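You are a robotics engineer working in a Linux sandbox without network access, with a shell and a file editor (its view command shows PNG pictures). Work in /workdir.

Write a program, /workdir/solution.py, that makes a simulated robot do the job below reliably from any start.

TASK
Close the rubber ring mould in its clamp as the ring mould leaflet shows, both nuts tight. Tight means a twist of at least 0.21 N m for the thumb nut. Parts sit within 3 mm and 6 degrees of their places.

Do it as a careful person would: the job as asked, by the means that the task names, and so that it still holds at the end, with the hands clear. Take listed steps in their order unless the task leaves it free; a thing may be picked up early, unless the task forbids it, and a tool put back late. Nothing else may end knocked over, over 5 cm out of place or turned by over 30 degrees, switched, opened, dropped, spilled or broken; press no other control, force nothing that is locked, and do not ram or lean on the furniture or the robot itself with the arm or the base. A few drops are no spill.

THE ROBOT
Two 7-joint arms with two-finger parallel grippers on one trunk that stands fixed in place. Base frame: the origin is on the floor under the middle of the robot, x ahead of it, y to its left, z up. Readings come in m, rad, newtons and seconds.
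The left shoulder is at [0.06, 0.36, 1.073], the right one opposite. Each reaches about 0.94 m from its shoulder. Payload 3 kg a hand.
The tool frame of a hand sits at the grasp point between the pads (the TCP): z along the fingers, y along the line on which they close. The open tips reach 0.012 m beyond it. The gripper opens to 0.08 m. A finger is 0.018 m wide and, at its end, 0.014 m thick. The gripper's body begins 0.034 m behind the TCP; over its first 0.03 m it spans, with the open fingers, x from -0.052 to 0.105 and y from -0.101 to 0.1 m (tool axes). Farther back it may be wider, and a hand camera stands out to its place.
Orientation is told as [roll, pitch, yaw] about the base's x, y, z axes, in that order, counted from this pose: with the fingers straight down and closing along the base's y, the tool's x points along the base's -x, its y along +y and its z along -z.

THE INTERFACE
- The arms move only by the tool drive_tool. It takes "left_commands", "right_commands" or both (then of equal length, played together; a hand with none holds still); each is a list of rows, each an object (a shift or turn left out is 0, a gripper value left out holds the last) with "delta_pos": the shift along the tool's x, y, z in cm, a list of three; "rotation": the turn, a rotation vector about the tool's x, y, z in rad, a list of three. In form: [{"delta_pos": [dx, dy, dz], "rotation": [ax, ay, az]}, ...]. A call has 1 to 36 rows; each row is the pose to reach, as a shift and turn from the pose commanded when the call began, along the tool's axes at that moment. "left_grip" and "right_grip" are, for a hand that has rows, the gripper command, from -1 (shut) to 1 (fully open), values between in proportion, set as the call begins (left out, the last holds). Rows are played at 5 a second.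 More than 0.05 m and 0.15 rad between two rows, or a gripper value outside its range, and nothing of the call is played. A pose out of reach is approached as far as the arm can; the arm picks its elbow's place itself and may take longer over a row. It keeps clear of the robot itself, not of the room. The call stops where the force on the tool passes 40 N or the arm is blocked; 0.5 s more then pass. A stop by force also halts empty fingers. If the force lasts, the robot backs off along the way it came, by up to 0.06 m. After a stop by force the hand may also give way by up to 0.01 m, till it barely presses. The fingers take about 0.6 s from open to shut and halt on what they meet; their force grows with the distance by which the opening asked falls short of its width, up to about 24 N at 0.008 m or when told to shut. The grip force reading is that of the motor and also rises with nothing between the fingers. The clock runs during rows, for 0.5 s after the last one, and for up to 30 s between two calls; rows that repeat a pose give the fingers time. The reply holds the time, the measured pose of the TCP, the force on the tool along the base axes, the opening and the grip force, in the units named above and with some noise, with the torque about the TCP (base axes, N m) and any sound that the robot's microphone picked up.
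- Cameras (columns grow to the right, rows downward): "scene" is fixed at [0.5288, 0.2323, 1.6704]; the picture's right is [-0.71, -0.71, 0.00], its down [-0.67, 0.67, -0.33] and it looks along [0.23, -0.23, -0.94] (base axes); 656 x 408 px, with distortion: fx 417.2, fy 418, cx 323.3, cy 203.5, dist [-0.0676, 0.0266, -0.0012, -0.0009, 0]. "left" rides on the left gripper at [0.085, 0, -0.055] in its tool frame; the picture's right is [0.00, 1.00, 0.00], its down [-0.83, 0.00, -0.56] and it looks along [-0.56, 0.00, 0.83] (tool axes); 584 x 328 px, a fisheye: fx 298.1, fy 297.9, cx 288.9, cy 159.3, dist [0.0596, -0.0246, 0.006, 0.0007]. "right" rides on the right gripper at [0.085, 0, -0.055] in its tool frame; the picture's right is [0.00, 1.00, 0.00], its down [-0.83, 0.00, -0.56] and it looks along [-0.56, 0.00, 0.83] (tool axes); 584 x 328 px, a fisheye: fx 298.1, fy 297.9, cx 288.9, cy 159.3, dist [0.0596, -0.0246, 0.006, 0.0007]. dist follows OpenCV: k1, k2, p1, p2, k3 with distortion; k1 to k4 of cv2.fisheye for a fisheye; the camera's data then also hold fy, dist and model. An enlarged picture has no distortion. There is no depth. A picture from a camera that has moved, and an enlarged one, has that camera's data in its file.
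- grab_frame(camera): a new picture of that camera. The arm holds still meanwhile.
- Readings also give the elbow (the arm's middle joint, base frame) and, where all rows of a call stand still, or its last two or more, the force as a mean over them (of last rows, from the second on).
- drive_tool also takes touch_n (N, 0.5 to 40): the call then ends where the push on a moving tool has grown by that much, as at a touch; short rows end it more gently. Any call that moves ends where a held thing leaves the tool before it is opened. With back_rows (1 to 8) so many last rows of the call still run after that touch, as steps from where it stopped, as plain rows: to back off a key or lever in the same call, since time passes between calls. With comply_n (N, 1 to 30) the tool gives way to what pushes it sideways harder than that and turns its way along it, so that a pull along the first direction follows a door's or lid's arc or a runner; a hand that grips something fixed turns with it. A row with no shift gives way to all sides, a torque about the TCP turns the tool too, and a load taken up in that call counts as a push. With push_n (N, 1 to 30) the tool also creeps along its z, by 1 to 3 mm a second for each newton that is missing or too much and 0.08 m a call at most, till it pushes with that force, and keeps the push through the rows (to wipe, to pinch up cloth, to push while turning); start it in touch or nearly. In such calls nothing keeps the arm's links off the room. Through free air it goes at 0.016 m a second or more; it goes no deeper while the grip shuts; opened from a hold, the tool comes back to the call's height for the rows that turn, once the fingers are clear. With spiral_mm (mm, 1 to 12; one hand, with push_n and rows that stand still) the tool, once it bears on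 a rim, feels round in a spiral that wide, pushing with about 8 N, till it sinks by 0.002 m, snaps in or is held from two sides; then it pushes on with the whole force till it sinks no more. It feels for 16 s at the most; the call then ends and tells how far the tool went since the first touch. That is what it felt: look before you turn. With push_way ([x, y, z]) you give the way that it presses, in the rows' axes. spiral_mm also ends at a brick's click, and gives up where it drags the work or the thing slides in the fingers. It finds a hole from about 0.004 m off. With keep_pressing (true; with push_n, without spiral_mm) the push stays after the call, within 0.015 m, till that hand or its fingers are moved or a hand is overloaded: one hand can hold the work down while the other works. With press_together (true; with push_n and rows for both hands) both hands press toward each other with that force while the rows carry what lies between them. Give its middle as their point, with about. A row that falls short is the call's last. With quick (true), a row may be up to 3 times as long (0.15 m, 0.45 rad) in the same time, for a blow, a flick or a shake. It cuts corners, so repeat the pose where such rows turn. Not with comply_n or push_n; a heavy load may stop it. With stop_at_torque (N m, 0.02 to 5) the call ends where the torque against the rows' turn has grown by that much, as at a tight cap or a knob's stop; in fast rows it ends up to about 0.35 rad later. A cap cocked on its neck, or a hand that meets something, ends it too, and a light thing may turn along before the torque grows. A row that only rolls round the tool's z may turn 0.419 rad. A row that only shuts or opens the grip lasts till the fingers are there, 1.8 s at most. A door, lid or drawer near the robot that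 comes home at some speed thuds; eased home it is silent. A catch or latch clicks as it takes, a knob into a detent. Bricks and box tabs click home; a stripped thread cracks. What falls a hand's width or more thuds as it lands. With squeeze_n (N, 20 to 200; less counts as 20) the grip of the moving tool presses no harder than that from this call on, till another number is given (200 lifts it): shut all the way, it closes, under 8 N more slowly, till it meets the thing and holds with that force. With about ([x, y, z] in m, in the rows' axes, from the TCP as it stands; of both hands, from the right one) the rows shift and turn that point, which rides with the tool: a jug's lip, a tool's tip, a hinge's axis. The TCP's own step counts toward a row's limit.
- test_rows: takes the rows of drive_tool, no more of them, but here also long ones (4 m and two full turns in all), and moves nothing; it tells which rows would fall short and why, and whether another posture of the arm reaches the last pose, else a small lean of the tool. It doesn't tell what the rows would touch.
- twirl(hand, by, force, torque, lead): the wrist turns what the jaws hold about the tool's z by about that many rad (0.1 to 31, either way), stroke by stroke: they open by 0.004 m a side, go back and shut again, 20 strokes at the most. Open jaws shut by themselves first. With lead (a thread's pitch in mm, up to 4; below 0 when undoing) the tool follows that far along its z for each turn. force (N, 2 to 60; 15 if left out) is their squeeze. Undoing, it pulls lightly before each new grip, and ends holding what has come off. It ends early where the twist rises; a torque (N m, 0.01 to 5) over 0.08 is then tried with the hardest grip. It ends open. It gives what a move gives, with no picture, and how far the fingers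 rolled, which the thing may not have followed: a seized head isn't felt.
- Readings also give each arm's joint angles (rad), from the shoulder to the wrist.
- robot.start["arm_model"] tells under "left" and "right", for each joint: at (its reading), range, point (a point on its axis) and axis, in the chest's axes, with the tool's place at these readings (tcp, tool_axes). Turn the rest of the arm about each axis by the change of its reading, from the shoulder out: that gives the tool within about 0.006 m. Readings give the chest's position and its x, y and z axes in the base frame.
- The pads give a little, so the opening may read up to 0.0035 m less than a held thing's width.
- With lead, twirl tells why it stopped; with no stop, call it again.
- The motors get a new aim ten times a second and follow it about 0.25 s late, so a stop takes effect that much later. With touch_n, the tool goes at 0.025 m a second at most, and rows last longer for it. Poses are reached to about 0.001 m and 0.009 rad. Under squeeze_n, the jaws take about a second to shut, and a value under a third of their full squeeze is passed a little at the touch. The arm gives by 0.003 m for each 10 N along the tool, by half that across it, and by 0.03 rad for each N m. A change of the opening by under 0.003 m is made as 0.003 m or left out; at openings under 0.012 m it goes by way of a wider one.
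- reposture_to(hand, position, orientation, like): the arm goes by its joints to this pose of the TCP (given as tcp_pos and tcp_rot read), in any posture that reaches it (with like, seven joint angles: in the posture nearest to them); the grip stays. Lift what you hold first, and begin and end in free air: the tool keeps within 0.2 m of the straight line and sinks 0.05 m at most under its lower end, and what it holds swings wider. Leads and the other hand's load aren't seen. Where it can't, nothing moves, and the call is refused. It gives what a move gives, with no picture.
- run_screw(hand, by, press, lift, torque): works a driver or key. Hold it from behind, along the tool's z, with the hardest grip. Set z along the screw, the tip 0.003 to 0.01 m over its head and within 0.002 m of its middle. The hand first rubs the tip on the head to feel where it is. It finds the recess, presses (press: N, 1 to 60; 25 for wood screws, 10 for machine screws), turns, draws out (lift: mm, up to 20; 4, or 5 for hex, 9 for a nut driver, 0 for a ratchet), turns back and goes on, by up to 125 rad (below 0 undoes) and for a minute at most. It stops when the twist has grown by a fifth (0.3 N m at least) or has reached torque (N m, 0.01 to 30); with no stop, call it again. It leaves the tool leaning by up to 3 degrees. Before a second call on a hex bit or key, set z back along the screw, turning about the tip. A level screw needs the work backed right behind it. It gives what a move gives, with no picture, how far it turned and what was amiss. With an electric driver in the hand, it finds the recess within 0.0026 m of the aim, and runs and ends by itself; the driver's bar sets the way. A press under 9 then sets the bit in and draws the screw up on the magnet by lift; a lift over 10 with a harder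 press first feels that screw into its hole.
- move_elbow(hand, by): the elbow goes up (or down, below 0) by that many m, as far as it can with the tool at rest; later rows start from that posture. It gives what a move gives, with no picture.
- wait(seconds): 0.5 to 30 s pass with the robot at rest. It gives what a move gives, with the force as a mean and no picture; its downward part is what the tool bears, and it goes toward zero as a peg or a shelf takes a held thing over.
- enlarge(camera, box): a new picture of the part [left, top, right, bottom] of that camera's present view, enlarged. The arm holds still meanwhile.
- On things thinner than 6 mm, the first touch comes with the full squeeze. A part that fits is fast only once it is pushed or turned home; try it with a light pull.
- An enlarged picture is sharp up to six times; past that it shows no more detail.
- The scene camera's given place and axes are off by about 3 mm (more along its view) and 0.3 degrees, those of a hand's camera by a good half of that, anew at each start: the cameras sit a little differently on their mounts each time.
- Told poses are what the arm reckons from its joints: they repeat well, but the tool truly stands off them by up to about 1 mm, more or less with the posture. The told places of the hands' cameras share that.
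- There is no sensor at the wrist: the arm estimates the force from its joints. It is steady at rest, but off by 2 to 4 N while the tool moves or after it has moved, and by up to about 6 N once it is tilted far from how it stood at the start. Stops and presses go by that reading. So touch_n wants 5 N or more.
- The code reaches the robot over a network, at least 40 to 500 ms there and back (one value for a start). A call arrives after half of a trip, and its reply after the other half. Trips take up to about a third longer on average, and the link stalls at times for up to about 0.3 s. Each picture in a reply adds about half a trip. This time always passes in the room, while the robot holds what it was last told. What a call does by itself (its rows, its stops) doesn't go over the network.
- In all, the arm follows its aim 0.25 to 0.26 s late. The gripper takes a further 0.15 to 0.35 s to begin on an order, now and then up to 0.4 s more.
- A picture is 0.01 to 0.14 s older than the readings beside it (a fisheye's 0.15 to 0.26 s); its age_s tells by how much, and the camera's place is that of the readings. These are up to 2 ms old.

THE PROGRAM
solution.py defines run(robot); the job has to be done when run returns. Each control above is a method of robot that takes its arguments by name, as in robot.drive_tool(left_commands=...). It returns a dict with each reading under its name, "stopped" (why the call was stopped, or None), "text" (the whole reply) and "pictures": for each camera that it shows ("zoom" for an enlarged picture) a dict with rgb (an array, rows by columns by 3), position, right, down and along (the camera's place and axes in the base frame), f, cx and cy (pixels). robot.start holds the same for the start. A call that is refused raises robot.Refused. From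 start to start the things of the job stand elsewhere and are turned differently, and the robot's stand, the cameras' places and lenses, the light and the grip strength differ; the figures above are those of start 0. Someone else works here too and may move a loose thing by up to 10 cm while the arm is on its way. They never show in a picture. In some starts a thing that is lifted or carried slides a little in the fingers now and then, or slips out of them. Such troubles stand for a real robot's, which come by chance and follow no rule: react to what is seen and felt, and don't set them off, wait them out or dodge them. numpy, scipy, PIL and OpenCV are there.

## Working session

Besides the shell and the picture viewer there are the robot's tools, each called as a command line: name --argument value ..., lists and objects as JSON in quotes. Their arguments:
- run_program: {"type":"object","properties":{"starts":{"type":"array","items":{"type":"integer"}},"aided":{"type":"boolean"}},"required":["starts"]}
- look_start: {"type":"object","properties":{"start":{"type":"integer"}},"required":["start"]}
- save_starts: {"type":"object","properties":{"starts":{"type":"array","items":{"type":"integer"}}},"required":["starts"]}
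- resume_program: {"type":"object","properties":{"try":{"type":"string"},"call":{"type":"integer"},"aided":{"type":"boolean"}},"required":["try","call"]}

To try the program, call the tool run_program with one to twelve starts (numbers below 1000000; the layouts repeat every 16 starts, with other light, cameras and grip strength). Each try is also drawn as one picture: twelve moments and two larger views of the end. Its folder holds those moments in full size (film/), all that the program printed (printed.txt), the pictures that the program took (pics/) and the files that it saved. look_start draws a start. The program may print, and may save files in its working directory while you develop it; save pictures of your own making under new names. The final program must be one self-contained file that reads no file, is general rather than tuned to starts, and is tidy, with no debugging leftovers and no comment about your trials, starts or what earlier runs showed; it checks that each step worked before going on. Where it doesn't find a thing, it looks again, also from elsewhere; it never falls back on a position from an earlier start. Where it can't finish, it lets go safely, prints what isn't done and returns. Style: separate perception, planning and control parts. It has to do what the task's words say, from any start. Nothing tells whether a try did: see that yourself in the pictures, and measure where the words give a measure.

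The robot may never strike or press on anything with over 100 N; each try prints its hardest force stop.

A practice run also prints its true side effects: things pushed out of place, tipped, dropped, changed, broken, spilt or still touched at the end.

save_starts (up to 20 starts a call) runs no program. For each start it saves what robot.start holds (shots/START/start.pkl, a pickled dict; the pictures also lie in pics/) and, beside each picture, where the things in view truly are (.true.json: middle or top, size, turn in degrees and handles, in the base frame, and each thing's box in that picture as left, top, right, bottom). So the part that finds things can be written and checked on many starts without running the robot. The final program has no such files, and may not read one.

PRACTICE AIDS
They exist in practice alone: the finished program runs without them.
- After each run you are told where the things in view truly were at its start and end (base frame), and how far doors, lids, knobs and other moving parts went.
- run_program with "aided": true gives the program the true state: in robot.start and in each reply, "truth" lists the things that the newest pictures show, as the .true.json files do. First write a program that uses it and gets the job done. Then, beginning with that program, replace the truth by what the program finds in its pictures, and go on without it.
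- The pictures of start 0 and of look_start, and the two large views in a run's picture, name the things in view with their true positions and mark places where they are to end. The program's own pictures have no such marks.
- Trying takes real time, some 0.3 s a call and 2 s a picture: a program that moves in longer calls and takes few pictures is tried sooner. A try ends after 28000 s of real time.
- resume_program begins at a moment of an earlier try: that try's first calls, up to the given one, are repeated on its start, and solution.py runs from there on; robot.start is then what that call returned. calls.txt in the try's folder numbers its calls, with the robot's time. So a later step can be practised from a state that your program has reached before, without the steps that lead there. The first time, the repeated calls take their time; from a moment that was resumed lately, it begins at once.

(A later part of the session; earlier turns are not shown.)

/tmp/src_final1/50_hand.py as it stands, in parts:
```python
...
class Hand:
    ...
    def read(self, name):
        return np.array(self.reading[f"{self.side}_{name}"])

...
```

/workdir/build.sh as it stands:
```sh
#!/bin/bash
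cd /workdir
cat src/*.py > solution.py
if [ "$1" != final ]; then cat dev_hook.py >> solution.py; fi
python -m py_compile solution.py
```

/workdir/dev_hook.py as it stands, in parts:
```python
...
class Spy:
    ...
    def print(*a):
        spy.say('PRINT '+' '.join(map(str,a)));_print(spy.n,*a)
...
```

run_program --starts '[102,127,111,128,150,95]' --aided true

```text
start 102: the program ran to its end; ended at 217 s after 76 calls; force stops 0; side effects: none; picture: runs/055_start102/film.png
truly, at the start (base frame, m): mould clamp middle [0.759, -0.02, 0.776], turned -164.0 degrees; yellow mould half middle [0.795, -0.171, 0.748], turned -78.0 degrees; pink mould half middle [0.602, -0.073, 0.748], turned 81.0 degrees; pressure plate middle [0.513, -0.064, 0.744], turned 102.0 degrees; slim brass core middle [0.578, 0.089, 0.751], turned 96.0 degrees; stout brass core middle [0.642, 0.057, 0.751], turned 145.0 degrees; brass sprue bush middle [0.87, 0.13, 0.757], turned -90.0 degrees; thumb nut middle [0.711, -0.238, 0.747], turned -47.0 degrees; thumb nut middle [0.545, -0.212, 0.747], turned -30.0 degrees; black case middle [0.63, 0.26, 0.749], turned -94.0 degrees; white card box right front ear middle [0.583, 0.342, 0.741], turned to -0.0 degrees (shut 90.0, open 0.0); orange case middle [0.72, 0.255, 0.749], turned -82.0 degrees; white card box right side middle [0.668, 0.342, 0.741], turned to 0.0 degrees (shut 90.0, open 0.0); bush block middle [0.77, 0.09, 0.75], turned -90.0 degrees; white card box inner wall middle [0.536, 0.45, 0.741], turned to 0.0 degrees (shut 90.0, open 0.0); white card box right back ear middle [0.751, 0.342, 0.741], turned to 0.0 degrees (shut 90.0, open 0.0)
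truly, at the end (base frame, m): mould clamp middle [0.73, -0.065, 0.776], turned 177.0 degrees; yellow mould half middle [0.795, -0.171, 0.748], turned -78.0 degrees; pink mould half middle [0.602, -0.073, 0.748], turned 81.0 degrees; pressure plate middle [0.513, -0.064, 0.744], turned 102.0 degrees; slim brass core middle [0.578, 0.089, 0.751], turned 96.0 degrees; stout brass core middle [0.642, 0.057, 0.751], turned 145.0 degrees; brass sprue bush middle [0.87, 0.13, 0.757], turned -90.0 degrees; thumb nut middle [0.711, -0.238, 0.747], turned -47.0 degrees; thumb nut middle [0.545, -0.212, 0.747], turned -30.0 degrees; white card box inner wall middle [0.536, 0.45, 0.741], turned to 0.0 degrees (shut 90.0, open 0.0); white card box wall top middle [0.56, 0.45, 0.741], turned to -0.0 degrees (shut 90.0, open 0.0); white card box left front ear middle [0.583, 0.558, 0.741], turned to -0.0 degrees (shut 90.0, open 0.0); white card box front wall middle [0.585, 0.45, 0.741], turned to -0.0 degrees (shut 90.0, open 0.0); white card box right front ear middle [0.583, 0.342, 0.741], turned to -0.0 degrees (shut 90.0, open 0.0); red case middle [0.63, 0.64, 0.749], turned -85.0 degrees; white card box middle [0.668, 0.45, 0.741], turned -90.0 degrees
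truly, parts that move: white card box right front ear turns from 90 (shut) to 0 (open) degrees: -0 at the start, -0 to -0 on the way, -0 at the end; white card box right side turns from 90 (shut) to 0 (open) degrees: 0 at the start, 0 to 0 on the way, 0 at the end; white card box inner wall turns from 90 (shut) to 0 (open) degrees: 0 at the start, 0 to 0 on the way, 0 at the end; white card box right back ear turns from 90 (shut) to 0 (open) degrees: 0 at the start, 0 to 0 on the way, 0 at the end; white card box wall top turns from 90 (shut) to 0 (open) degrees: -0 at the start, -0 to -0 on the way, -0 at the end; white card box left front ear turns from 90 (shut) to 0 (open) degrees: -0 at the start, -0 to -0 on the way, -0 at the end; white card box front wall turns from 90 (shut) to 0 (open) degrees: -0 at the start, -0 to -0 on the way, -0 at the end; white card box right lid wing turns from 90 (shut) to 0 (open) degrees: 0 at the start, 0 to 0 on the way, 0 at the end
76 EXC KeyboardInterrupt('cap')

start 127: the program ran to its end; ended at 194 s after 76 calls; force stops 0; side effects: none; picture: runs/055_start127/film.png
truly, at the start (base frame, m): mould clamp middle [0.801, -0.061, 0.776], turned 52.0 degrees; yellow mould half middle [0.626, 0.18, 0.748], turned 99.0 degrees; pink mould half middle [0.695, -0.216, 0.748], turned -60.0 degrees; pressure plate middle [0.666, -0.065, 0.744], turned -96.0 degrees; slim brass core middle [0.793, 0.178, 0.751], turned 157.0 degrees; stout brass core middle [0.577, 0.042, 0.751], turned 163.0 degrees; brass sprue bush middle [0.875, 0.102, 0.757], turned 117.0 degrees; thumb nut middle [0.589, -0.033, 0.747], turned 140.0 degrees; thumb nut middle [0.654, 0.086, 0.747], turned 113.0 degrees;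 black case middle [0.68, 0.26, 0.749], turned -94.0 degrees; white card box right front ear middle [0.633, 0.342, 0.741], turned to -0.0 degrees (shut 90.0, open 0.0); orange case middle [0.77, 0.255, 0.749], turned -82.0 degrees; white card box right side middle [0.718, 0.342, 0.741], turned to 0.0 degrees (shut 90.0, open 0.0); white card box right back ear middle [0.801, 0.342, 0.741], turned to 0.0 degrees (shut 90.0, open 0.0); white card box front wall middle [0.635, 0.45, 0.741], turned to -0.0 degrees (shut 90.0, open 0.0); white card box wall top middle [0.61, 0.45, 0.741], turned to -0.0 degrees (shut 90.0, open 0.0)
truly, at the end (base frame, m): mould clamp middle [0.802, -0.166, 0.776], turned 96.0 degrees; yellow mould half middle [0.626, 0.18, 0.748], turned 99.0 degrees; pink mould half middle [0.695, -0.216, 0.748], turned -60.0 degrees; pressure plate middle [0.666, -0.065, 0.744], turned -96.0 degrees; slim brass core middle [0.793, 0.178, 0.751], turned 157.0 degrees; stout brass core middle [0.577, 0.042, 0.751], turned 163.0 degrees; brass sprue bush middle [0.875, 0.102, 0.757], turned 117.0 degrees; thumb nut middle [0.589, -0.033, 0.747], turned 140.0 degrees; thumb nut middle [0.654, 0.086, 0.747], turned 113.0 degrees; white card box inner wall middle [0.586, 0.45, 0.741], turned to 0.0 degrees (shut 90.0, open 0.0); white card box wall top middle [0.61, 0.45, 0.741], turned to -0.0 degrees (shut 90.0, open 0.0); white card box left front ear middle [0.633, 0.558, 0.741], turned to -0.0 degrees (shut 90.0, open 0.0); white card box front wall middle [0.635, 0.45, 0.741], turned to -0.0 degrees (shut 90.0, open 0.0); white card box right front ear middle [0.633, 0.342, 0.741], turned to -0.0 degrees (shut 90.0, open 0.0)
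truly, parts that move: white card box right front ear turns from 90 (shut) to 0 (open) degrees: -0 at the start, -0 to -0 on the way, -0 at the end; white card box right side turns from 90 (shut) to 0 (open) degrees: 0 at the start, 0 to 0 on the way, 0 at the end; white card box right back ear turns from 90 (shut) to 0 (open) degrees: 0 at the start, 0 to 0 on the way, 0 at the end; white card box front wall turns from 90 (shut) to 0 (open) degrees: -0 at the start, -0 to -0 on the way, -0 at the end; white card box wall top turns from 90 (shut) to 0 (open) degrees: -0 at the start, -0 to -0 on the way, -0 at the end; white card box inner wall turns from 90 (shut) to 0 (open) degrees: 0 at the start, 0 to 0 on the way, 0 at the end; white card box left front ear turns from 90 (shut) to 0 (open) degrees: -0 at the start, -0 to -0 on the way, -0 at the end; white card box right lid wing turns from 90 (shut) to 0 (open) degrees: 0 at the start, 0 to 0 on the way, 0 at the end
76 EXC KeyboardInterrupt('cap')

start 111: the program ran to its end; ended at 195 s after 76 calls; force stops 0; side effects: none; picture: runs/055_start111/film.png
truly, at the start (base frame, m): mould clamp middle [0.801, -0.061, 0.776], turned 52.0 degrees; yellow mould half middle [0.626, 0.18, 0.748], turned 99.0 degrees; pink mould half middle [0.695, -0.216, 0.748], turned -60.0 degrees; pressure plate middle [0.666, -0.065, 0.744], turned -96.0 degrees; slim brass core middle [0.793, 0.178, 0.751], turned 157.0 degrees; stout brass core middle [0.577, 0.042, 0.751], turned 163.0 degrees; brass sprue bush middle [0.875, 0.102, 0.757], turned 117.0 degrees; thumb nut middle [0.589, -0.033, 0.747], turned 140.0 degrees; thumb nut middle [0.654, 0.086, 0.747], turned 113.0 degrees;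 white card box right front ear middle [0.633, 0.342, 0.741], turned to -0.0 degrees (shut 90.0, open 0.0); black case middle [0.68, 0.26, 0.749], turned -94.0 degrees; white card box right side middle [0.718, 0.342, 0.741], turned to 0.0 degrees (shut 90.0, open 0.0); white card box wall top middle [0.61, 0.45, 0.741], turned to -0.0 degrees (shut 90.0, open 0.0); white card box front wall middle [0.635, 0.45, 0.741], turned to -0.0 degrees (shut 90.0, open 0.0); white card box inner wall middle [0.586, 0.45, 0.741], turned to 0.0 degrees (shut 90.0, open 0.0); orange case middle [0.77, 0.255, 0.749], turned -82.0 degrees
truly, at the end (base frame, m): mould clamp middle [0.756, -0.088, 0.776], turned 78.0 degrees; yellow mould half middle [0.756, -0.087, 0.76], turned 78.0 degrees; pink mould half middle [0.695, -0.216, 0.748], turned -60.0 degrees; pressure plate middle [0.666, -0.065, 0.744], turned -96.0 degrees; slim brass core middle [0.793, 0.178, 0.751], turned 157.0 degrees; stout brass core middle [0.577, 0.042, 0.751], turned 163.0 degrees; brass sprue bush middle [0.875, 0.102, 0.757], turned 117.0 degrees; thumb nut middle [0.589, -0.033, 0.747], turned 140.0 degrees; thumb nut middle [0.654, 0.086, 0.747], turned 113.0 degrees; bush block middle [0.82, 0.09, 0.75], turned -90.0 degrees; ring mould leaflet middle [1.074, -0.012, 0.873], turned -106.0 degrees; orange case middle [0.77, 0.255, 0.749], turned -82.0 degrees; black case middle [0.68, 0.26, 0.749], turned -94.0 degrees; white card box inner wall middle [0.586, 0.45, 0.741], turned to 0.0 degrees (shut 90.0, open 0.0); white card box wall top middle [0.61, 0.45, 0.741], turned to -0.0 degrees (shut 90.0, open 0.0); white card box left front ear middle [0.633, 0.558, 0.741], turned to -0.0 degrees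 (shut 90.0, open 0.0)
truly, parts that move: white card box right front ear turns from 90 (shut) to 0 (open) degrees: -0 at the start, -0 to -0 on the way, -0 at the end; white card box right side turns from 90 (shut) to 0 (open) degrees: 0 at the start, 0 to 0 on the way, 0 at the end; white card box wall top turns from 90 (shut) to 0 (open) degrees: -0 at the start, -0 to -0 on the way, -0 at the end; white card box front wall turns from 90 (shut) to 0 (open) degrees: -0 at the start, -0 to -0 on the way, -0 at the end; white card box inner wall turns from 90 (shut) to 0 (open) degrees: 0 at the start, 0 to 0 on the way, 0 at the end; white card box left front ear turns from 90 (shut) to 0 (open) degrees: -0 at the start, -0 to -0 on the way, -0 at the end; white card box right back ear turns from 90 (shut) to 0 (open) degrees: 0 at the start, 0 to 0 on the way, 0 at the end; white card box right lid wing turns from 90 (shut) to 0 (open) degrees: 0 at the start, 0 to 0 on the way, 0 at the end
76 EXC KeyboardInterrupt('cap')

start 128: the program ran to its end; ended at 191 s after 76 calls; force stops 0; side effects: none; picture: runs/055_start128/film.png
truly, at the start (base frame, m): mould clamp middle [0.764, 0.002, 0.776], turned -3.0 degrees; yellow mould half middle [0.642, 0.108, 0.748], turned 103.0 degrees; pink mould half middle [0.736, 0.148, 0.748], turned -25.0 degrees; pressure plate middle [0.606, -0.031, 0.744], turned -93.0 degrees; slim brass core middle [0.758, 0.222, 0.751], turned -47.0 degrees; stout brass core middle [0.607, 0.304, 0.751], turned -114.0 degrees; brass sprue bush middle [0.835, -0.176, 0.757], turned 112.0 degrees; thumb nut middle [0.83, -0.106, 0.747], turned -139.0 degrees; thumb nut middle [0.584, -0.17, 0.747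], turned -52.0 degrees; black case middle [0.68, 0.31, 0.749], turned -94.0 degrees; white card box right front ear middle [0.633, 0.392, 0.741], turned to -0.0 degrees (shut 90.0, open 0.0); white card box right side middle [0.718, 0.392, 0.741], turned to 0.0 degrees (shut 90.0, open 0.0); white card box inner wall middle [0.586, 0.5, 0.741], turned to 0.0 degrees (shut 90.0, open 0.0); orange case middle [0.77, 0.305, 0.749], turned -82.0 degrees; white card box wall top middle [0.61, 0.5, 0.741], turned to -0.0 degrees (shut 90.0, open 0.0); white card box front wall middle [0.635, 0.5, 0.741], turned to -0.0 degrees (shut 90.0, open 0.0)
truly, at the end (base frame, m): mould clamp middle [0.727, -0.089, 0.776], turned -3.0 degrees; yellow mould half middle [0.642, 0.108, 0.748], turned 103.0 degrees; pink mould half middle [0.736, 0.148, 0.748], turned -25.0 degrees; pressure plate middle [0.606, -0.031, 0.744], turned -93.0 degrees; slim brass core middle [0.758, 0.222, 0.751], turned -47.0 degrees; stout brass core middle [0.607, 0.304, 0.751], turned -114.0 degrees; brass sprue bush middle [0.835, -0.176, 0.757], turned 112.0 degrees; thumb nut middle [0.755, -0.182, 0.747], turned -95.0 degrees; thumb nut middle [0.584, -0.17, 0.747], turned -52.0 degrees; bush block middle [0.82, 0.14, 0.75], turned -90.0 degrees; black case middle [0.68, 0.31, 0.749], turned -94.0 degrees; orange case middle [0.77, 0.305, 0.749], turned -82.0 degrees; white card box right front ear middle [0.633, 0.392, 0.741], turned to -0.0 degrees (shut 90.0, open 0.0); white card box right side middle [0.718, 0.392, 0.741], turned to 0.0 degrees (shut 90.0, open 0.0); white card box right back ear middle [0.801, 0.392, 0.741], turned to 0.0 degrees (shut 90.0, open 0.0); white card box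 right lid wing middle [0.882, 0.402, 0.741], turned to 0.0 degrees (shut 90.0, open 0.0)
truly, parts that move: white card box right front ear turns from 90 (shut) to 0 (open) degrees: -0 at the start, -0 to -0 on the way, -0 at the end; white card box right side turns from 90 (shut) to 0 (open) degrees: 0 at the start, 0 to 0 on the way, 0 at the end; white card box inner wall turns from 90 (shut) to 0 (open) degrees: 0 at the start, 0 to 0 on the way, 0 at the end; white card box wall top turns from 90 (shut) to 0 (open) degrees: -0 at the start, -0 to -0 on the way, -0 at the end; white card box front wall turns from 90 (shut) to 0 (open) degrees: -0 at the start, -0 to -0 on the way, -0 at the end; white card box left front ear turns from 90 (shut) to 0 (open) degrees: -0 at the start, -0 to -0 on the way, -0 at the end; white card box right back ear turns from 90 (shut) to 0 (open) degrees: 0 at the start, 0 to 0 on the way, 0 at the end; white card box right lid wing turns from 90 (shut) to 0 (open) degrees: 0 at the start, 0 to 0 on the way, 0 at the end
76 EXC KeyboardInterrupt('cap')

start 150: the program ran to its end; ended at 183 s after 76 calls; force stops 0; side effects: mould lower is still touched; picture: runs/055_start150/film.png
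truly, at the start (base frame, m): mould clamp middle [0.759, -0.02, 0.776], turned -164.0 degrees; yellow mould half middle [0.795, -0.171, 0.748], turned -78.0 degrees; pink mould half middle [0.602, -0.073, 0.748], turned 81.0 degrees; pressure plate middle [0.513, -0.064, 0.744], turned 102.0 degrees; slim brass core middle [0.578, 0.089, 0.751], turned 96.0 degrees; stout brass core middle [0.642, 0.057, 0.751], turned 145.0 degrees; brass sprue bush middle [0.87, 0.13, 0.757], turned -90.0 degrees; thumb nut middle [0.711, -0.238, 0.747], turned -47.0 degrees; thumb nut middle [0.545, -0.212, 0.747], turned -30.0 degrees; black case middle [0.63, 0.26, 0.749], turned -94.0 degrees; orange case middle [0.72, 0.255, 0.749], turned -82.0 degrees; white card box right front ear middle [0.583, 0.342, 0.741], turned to -0.0 degrees (shut 90.0, open 0.0); bush block middle [0.77, 0.09, 0.75], turned -90.0 degrees; white card box right side middle [0.668, 0.342, 0.741], turned to 0.0 degrees (shut 90.0, open 0.0); white card box right back ear middle [0.751, 0.342, 0.741], turned to 0.0 degrees (shut 90.0, open 0.0)
truly, at the end (base frame, m): mould clamp middle [0.732, -0.081, 0.776], turned -138.0 degrees; yellow mould half middle [0.731, -0.081, 0.778], turned -138.0 degrees; pink mould half middle [0.602, -0.073, 0.748], turned 81.0 degrees; pressure plate middle [0.513, -0.064, 0.744], turned 102.0 degrees; slim brass core middle [0.578, 0.089, 0.751], turned 96.0 degrees; stout brass core middle [0.642, 0.057, 0.751], turned 145.0 degrees; brass sprue bush middle [0.87, 0.13, 0.757], turned -90.0 degrees; thumb nut middle [0.711, -0.238, 0.747], turned -47.0 degrees; thumb nut middle [0.545, -0.212, 0.747], turned -30.0 degrees; bush block middle [0.77, 0.09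, 0.75], turned -90.0 degrees; ring mould leaflet middle [1.027, -0.025, 0.873], turned -100.0 degrees; orange case middle [0.72, 0.255, 0.749], turned -82.0 degrees; black case middle [0.63, 0.26, 0.749], turned -94.0 degrees; white card box inner wall middle [0.536, 0.45, 0.741], turned to 0.0 degrees (shut 90.0, open 0.0); white card box wall top middle [0.56, 0.45, 0.741], turned to -0.0 degrees (shut 90.0, open 0.0); white card box left front ear middle [0.583, 0.558, 0.741], turned to -0.0 degrees (shut 90.0, open 0.0)
truly, parts that move: white card box right front ear turns from 90 (shut) to 0 (open) degrees: -0 at the start, -0 to -0 on the way, -0 at the end; white card box right side turns from 90 (shut) to 0 (open) degrees: 0 at the start, 0 to 0 on the way, 0 at the end; white card box right back ear turns from 90 (shut) to 0 (open) degrees: 0 at the start, 0 to 0 on the way, 0 at the end; white card box inner wall turns from 90 (shut) to 0 (open) degrees: 0 at the start, 0 to 0 on the way, 0 at the end; white card box wall top turns from 90 (shut) to 0 (open) degrees: -0 at the start, -0 to -0 on the way, -0 at the end; white card box front wall turns from 90 (shut) to 0 (open) degrees: -0 at the start, -0 to -0 on the way, -0 at the end; white card box left front ear turns from 90 (shut) to 0 (open) degrees: -0 at the start, -0 to -0 on the way, -0 at the end; white card box right lid wing turns from 90 (shut) to 0 (open) degrees: 0 at the start, 0 to 0 on the way, 0 at the end
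76 EXC KeyboardInterrupt('cap')

start 95: the program ran to its end; ended at 173 s after 76 calls; force stops 0; side effects: mould lower is still touched; picture: runs/055_start95/film.png
truly, at the start (base frame, m): mould clamp middle [0.801, -0.061, 0.776], turned 52.0 degrees; yellow mould half middle [0.626, 0.18, 0.748], turned 99.0 degrees; pink mould half middle [0.695, -0.216, 0.748], turned -60.0 degrees; pressure plate middle [0.666, -0.065, 0.744], turned -96.0 degrees; slim brass core middle [0.793, 0.178, 0.751], turned 157.0 degrees; stout brass core middle [0.577, 0.042, 0.751], turned 163.0 degrees; brass sprue bush middle [0.875, 0.102, 0.757], turned 117.0 degrees; thumb nut middle [0.589, -0.033, 0.747], turned 140.0 degrees; thumb nut middle [0.654, 0.086, 0.747], turned 113.0 degrees; white card box right front ear middle [0.633, 0.342, 0.741], turned to -0.0 degrees (shut 90.0, open 0.0); black case middle [0.68, 0.26, 0.749], turned -94.0 degrees; white card box right side middle [0.718, 0.342, 0.741], turned to 0.0 degrees (shut 90.0, open 0.0); white card box inner wall middle [0.586, 0.45, 0.741], turned to 0.0 degrees (shut 90.0, open 0.0); white card box wall top middle [0.61, 0.45, 0.741], turned to -0.0 degrees (shut 90.0, open 0.0); white card box front wall middle [0.635, 0.45, 0.741], turned to -0.0 degrees (shut 90.0, open 0.0); orange case middle [0.77, 0.255, 0.749], turned -82.0 degrees
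truly, at the end (base frame, m): mould clamp middle [0.755, -0.086, 0.776], turned 77.0 degrees; yellow mould half middle [0.755, -0.084, 0.774], turned 78.0 degrees; pink mould half middle [0.695, -0.216, 0.748], turned -60.0 degrees; pressure plate middle [0.666, -0.065, 0.744], turned -96.0 degrees; slim brass core middle [0.793, 0.178, 0.751], turned 157.0 degrees; stout brass core middle [0.577, 0.042, 0.751], turned 163.0 degrees; brass sprue bush middle [0.875, 0.102, 0.757], turned 117.0 degrees; thumb nut middle [0.589, -0.033, 0.747], turned 140.0 degrees; thumb nut middle [0.654, 0.086, 0.747], turned 113.0 degrees; bush block middle [0.82, 0.09, 0.75], turned -90.0 degrees; ring mould leaflet middle [1.074, -0.012, 0.873], turned -106.0 degrees; orange case middle [0.77, 0.255, 0.749], turned -82.0 degrees; black case middle [0.68, 0.26, 0.749], turned -94.0 degrees; white card box inner wall middle [0.586, 0.45, 0.741], turned to 0.0 degrees (shut 90.0, open 0.0); white card box wall top middle [0.61, 0.45, 0.741], turned to -0.0 degrees (shut 90.0, open 0.0); white card box left front ear middle [0.633, 0.558, 0.741], turned to -0.0 degrees (shut 90.0, open 0.0)
truly, parts that move: white card box right front ear turns from 90 (shut) to 0 (open) degrees: -0 at the start, -0 to -0 on the way, -0 at the end; white card box right side turns from 90 (shut) to 0 (open) degrees: 0 at the start, 0 to 0 on the way, 0 at the end; white card box inner wall turns from 90 (shut) to 0 (open) degrees: 0 at the start, 0 to 0 on the way, 0 at the end; white card box wall top turns from 90 (shut) to 0 (open) degrees: -0 at the start, -0 to -0 on the way, -0 at the end; white card box front wall turns from 90 (shut) to 0 (open) degrees: -0 at the start, -0 to -0 on the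 way, -0 at the end; white card box left front ear turns from 90 (shut) to 0 (open) degrees: -0 at the start, -0 to -0 on the way, -0 at the end; white card box right back ear turns from 90 (shut) to 0 (open) degrees: 0 at the start, 0 to 0 on the way, 0 at the end; white card box right lid wing turns from 90 (shut) to 0 (open) degrees: 0 at the start, 0 to 0 on the way, 0 at the end
76 EXC KeyboardInterrupt('cap')
```

```bash
cd /workdir && ./build.sh final; cat > /tmp/sl.py <<'E'
import glob,re,sys
for f in sorted(glob.glob(f'runs/{sys.argv[1]}_*/log.txt')):
    L=open(f).read().split('\n')
    for i,l in enumerate(L):
        if 'PRINT' in l: print('  ',l)
        if re.match(r'\s*\d+\s+\d+ slide',l):
            d=L[i+1:i+30]
            k=next((j for j,x in enumerate(d) if "_grip': -1" in x),None)
            e=next((j for j,x in enumerate(d) if "let_go" in x),None)
            if k is None: continue
            print(f.split('/')[1]); 
            for x in d[k:e]: print('   ',re.sub(r' +',' ',x).replace('drive_tool ','')[:170])
E
python /tmp/sl.py 055
```

```text
055_start102
     45 128 r n=1 {'right_grip': -1.0} p=[750.5 -22.3 765.4] F=[2.1 0.6 0.8] Mz=0.07 w=61.9/26 j3=0.36 j7=0.33 ez=1.12 | 
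     46 136 r n=36 {} p=[726.2 -49.1 767.3] F=[ 4.6 10.1 0.8] Mz=0.45 w=62.3/26 j3=0.33 j7=0.68 ez=1.17 | 
     47 137 r n=3 {} p=[724.1 -54.1 766.5] F=[ 1.4 12.9 1.3] Mz=0.37 w=62.6/26 j3=0.33 j7=0.69 ez=1.17 | 
     48 140 r n=10 {} p=[721.4 -62.3 765.4] F=[ 5.5 10.7 -0.1] Mz=0.54 w=62.8/26 j3=0.31 j7=0.76 ez=1.18 | 
055_start102
     69 197 r n=1 {'right_grip': -1.0} p=[732.4 -63.5 765.9] F=[ 1.8 -0.7 0.3] Mz=0.12 w=61.9/26 j3=0.34 j7=0.66 ez=1.17 | 
     70 201 r n=15 {} p=[719.1 -65.1 766.3] F=[10. 0.1 -0.5] Mz=0.05 w=61.9/26 j3=0.34 j7=0.68 ez=1.18 | 
    76   217 PRINT EXC KeyboardInterrupt('cap')
055_start111
     41 107 r n=1 {'right_grip': -1.0} p=[795.4 -67.5 765.7] F=[-0.1 1. 1.3] Mz=0.29 w=61.7/42 j3=0.62 j7=-0.34 ez=1.07 | 
     42 116 r n=36 {} p=[761.8 -93. 765.5] F=[4.9 4.3 0.7] Mz=-0.42 w=61.7/42 j3=0.70 j7=-0.57 ez=1.12 | 
     43 118 r n=10 {} p=[ 753.6 -100. 765.3] F=[4.7 5.2 2. ] Mz=-0.44 w=61.7/42 j3=0.71 j7=-0.65 ez=1.13 | 
    76   195 PRINT EXC KeyboardInterrupt('cap')
055_start127
     40 96 r n=1 {'right_grip': -1.0} p=[794.9 -68.5 765.3] F=[-2.5 -0.4 -0.6] Mz=0.09 w=61.9/24 j3=0.36 j7=-0.41 ez=1.08 | 
     41 104 r n=36 {} p=[764.2 -92.3 767.1] F=[ 6.4 4.9 -0.5] Mz=-0.38 w=62.6/24 j3=0.44 j7=-0.66 ez=1.14 | 
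     42 107 r n=13 {} p=[ 752. -103.4 766.2] F=[7.2 1.5 0.9] Mz=-0.20 w=63.2/24 j3=0.46 j7=-0.77 ez=1.16 | 
055_start127
     64 158 r n=1 {'right_grip': -1.0} p=[755.6 -90.1 765.3] F=[-3.4 -2. -0.9] Mz=-0.04 w=61.9/23 j3=0.36 j7=-0.67 ez=1.15 | 
     65 166 r n=36 {} p=[ 774.1 -126.4 764.4] F=[-9.2 2. 7.1] Mz=0.24 w=61.9/24 j3=0.38 j7=-0.92 ez=1.15 | 
     66 167 r n=3 {} p=[ 776.2 -130.1 764.4] F=[-3.4 5.1 -4.5] Mz=0.03 w=61.9/24 j3=0.38 j7=-0.92 ez=1.14 | 
     67 175 r n=36 {} p=[ 797.5 -169.2 764.4] F=[-4.5 6.1 -2.6] Mz=-0.15 w=61.9/24 j3=0.40 j7=-1.18 ez=1.13 | 
     68 178 r n=12 {} p=[ 804.2 -182.8 764.8] F=[-3.6 3. -6.7] Mz=-0.09 w=61.9/24 j3=0.41 j7=-1.26 ez=1.13 | 
    76   194 PRINT EXC KeyboardInterrupt('cap')
055_start128
     40 100 r n=1 {'right_grip': -1.0} p=[754.6 2.9 765.6] F=[ 1.1 -3.6 0.6] Mz=-0.15 w=61.9/25 j3=0.28 j7=0.65 ez=1.10 | 
     41 108 r n=36 {} p=[735.9 -31.3 767.3] F=[4. 9.6 0.1] Mz=0.14 w=61.9/25 j3=0.32 j7=0.67 ez=1.15 | 
     42 109 r n=3 {} p=[734.7 -34.1 766.9] F=[ 3.1 11.7 2.9] Mz=0.46 w=61.9/25 j3=0.32 j7=0.67 ez=1.15 | 
     43 117 r n=36 {} p=[715.7 -75.7 766.5] F=[ 5.2 11.3 3.4] Mz=0.08 w=61.9/25 j3=0.31 j7=0.67 ez=1.19 | 
     44 120 r n=12 {} p=[709.4 -87.2 766.3] F=[ 5.7 10.8 3. ] Mz=0.15 w=61.9/25 j3=0.31 j7=0.67 ez=1.20 | 
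    76   191 PRINT EXC KeyboardInterrupt('cap')
055_start150
     45 112 r n=1 {'right_grip': -1.0} p=[750. -21.8 765.9] F=[-2.4 -2.8 1.8] Mz=0.11 w=61.9/42 j3=0.39 j7=0.34 ez=1.12 | 
     46 120 r n=36 {} p=[731.4 -59.7 764.7] F=[2.6 6.3 0.8] Mz=-0.25 w=61.9/42 j3=0.43 j7=0.09 ez=1.16 | 
     47 121 r n=3 {} p=[730.9 -62.8 764.4] F=[-0.3 6. 0.8] Mz=-0.05 w=61.9/42 j3=0.43 j7=0.07 ez=1.16 | 
     48 126 r n=21 {} p=[722.6 -88.7 765.1] F=[-0.9 4.4 -3.5] Mz=0.14 w=61.9/42 j3=0.45 j7=-0.08 ez=1.18 | 
    76   182 PRINT EXC KeyboardInterrupt('cap')
055_start95
     40 95 r n=1 {'right_grip': -1.0} p=[794. -67.5 766.7] F=[-1.7 -1. -1. ] Mz=-0.03 w=61.9/42 j3=0.34 j7=-0.42 ez=1.08 | 
     41 103 r n=36 {} p=[761.5 -91.7 766.4] F=[ 1.9 3.5 -1.1] Mz=-0.74 w=61.9/42 j3=0.43 j7=-0.67 ez=1.15 | 
     42 105 r n=10 {} p=[751.3 -98. 766.3] F=[3. 0.1 0.1] Mz=-0.29 w=61.9/42 j3=0.44 j7=-0.76 ez=1.16 | 
    76   173 PRINT EXC KeyboardInterrupt('cap')
```

```bash
cd /workdir && ./build.sh final && rm -rf /tmp/src_final2 && cp -r src /tmp/src_final2 && cp solution.py /tmp/solution_final2.py && cat /tmp/rl.py; cat /tmp/rv.py
```

```text
import sys; sys.path.insert(0,'/tmp')
from mc import *
import traceback
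def origin(s):
    J={}
    for c in('scene','left','right'):
        for t in json.load(open(f'/workdir/shots/{s}/pics/000_{c}.true.json'))['things']: J[t['name']]=np.array(t['centre'][:2])
    for n,d in(('bush block',(0,0)),('orange case',(.05,-.165)),('black case',(.14,-.17)),('white card box inner wall',(.234,-.36))):
        if n in J: return J[n]+d
    return np.array([.82,.24])
def gap(a,c): return min(min(a.gap_to(p) for p in transform(c.pose,c.shape.footprint)),min(c.gap_to(p) for p in transform(a.pose,a.shape.footprint)))
def make(k):
    s=k%16;rng=np.random.default_rng(k);sc,P=scene_of(s);b=origin(s);T=[sc.clamp]+sc.parts
    ter=Terrain(sc,T);done=[]
    for t in T:
        for _ in range(3000):
            xy=b+(rng.uniform((-.12,-.27),(.02,-.11)) if t is sc.clamp else rng.uniform((-.28,-.35),(.10,.17)))
            t.pose=flat_pose(*xy,.74,rng.uniform(-np.pi,np.pi))
            if ter.room_around(t.shape,t.pose)>14*MM and all(np.linalg.norm(t.position-o.position)>.2 or gap(t,o)>18*MM for o in done): break
        done.append(t)
    return sc,P
def go(k):
    sc,P=make(k);o=[];t0=time.time()
    try:
        while len(sc.mounted)<8 and len(o)<20:
            m=P.clamp_move() or P.next_move();o.append(('SL' if getattr(m,'slides',0) else '')+tag(m));apply(sc,m)
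            if m.thing.shape is NUT and m.thing in sc.mounted: P.nut_grip(m.thing,None)
        P.push_at(sc.bush,transform(sc.bush.pose,UP*BUSH.height),None)
    except Trouble as e: o.append('STUCK '+str(e))
    except Exception: o.append('STUCK '+traceback.format_exc())
    return k,len(sc.mounted)==8 and 'STUCK' not in o[-1],[x for x in o if not x.startswith('mount')],round(time.time()-t0)
if __name__=='__main__':
    import multiprocessing as mp,collections
    K=range(int(sys.argv[1]),int(sys.argv[2])) if len(sys.argv)==3 else map(int,sys.argv[1].split(','))
    with mp.Pool(2) as p: R=p.map(go,K,2)
    print(sum(r[1] for r in R),'/',len(R),'max time',max(r[3] for r in R))
    print(collections.Counter(' '.join(r[2]) for r in R if r[1]).most_common(30))
    for r in R:
        if not r[1]: print(r)
import sys; sys.path.insert(0,'/tmp')
from rl import *
def pic(k):
    sc,P=make(k);msg=''
    try:
        for _ in range(20):
            if len(sc.mounted)==8: break
            m=P.clamp_move() or P.next_move();apply(sc,m)
    except Trouble as e: msg=str(e)
    t=next((t for t in sc.loose if t.name in msg),sc.clamp)
    ter=Terrain(sc);im=np.zeros(Grid.SHAPE+(3,),np.uint8);im[sc.bare]=(90,60,30);im[sc.clutter>0]=(110,110,110);im[sc.clutter>.03]=(200,200,200)
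    for x in [sc.clamp]+sc.parts:
        Grid.paint(im,corners_of((x.shape.solids,x.pose)),{'gold':(0,200,230),'pink':(180,120,255),'steel':(170,200,170),'black':(0,0,0)}[x.shape.colour])
    for R in P.reaches.values():
        for a in np.arange(-1.5,1.5,.02):
            r=max(r for r in np.arange(.5,1,.004) if r==.5 or R.slack(make_pose((*(R.shoulder[:2]+r*np.array([np.cos(a),np.sin(a)])),.756),FINGERS_DOWN))>0)
            c=Grid.cells(R.shoulder[:2]+r*np.array([np.cos(a),np.sin(a)]));cv2.circle(im,(int(c[1]),int(c[0])),1,(0,255,0),-1)
    c=Grid.cells(t.position);cv2.circle(im,(int(c[1]),int(c[0])),4,(0,0,255),-1)
    im=np.ascontiguousarray(im[120:440,170:600][::-1,::-1]);cv2.putText(im,f'{k} {t.name[:8]} {P.upright_slacks(t.position).max()*1e3:.0f}',(5,18),0,.6,(255,255,255),2)
    return im
if __name__=='__main__':
    import multiprocessing as mp
    with mp.Pool(2) as p: L=p.map(pic,map(int,sys.argv[1].split(',')))
    mont(L,'v/a.png',4,1)
```

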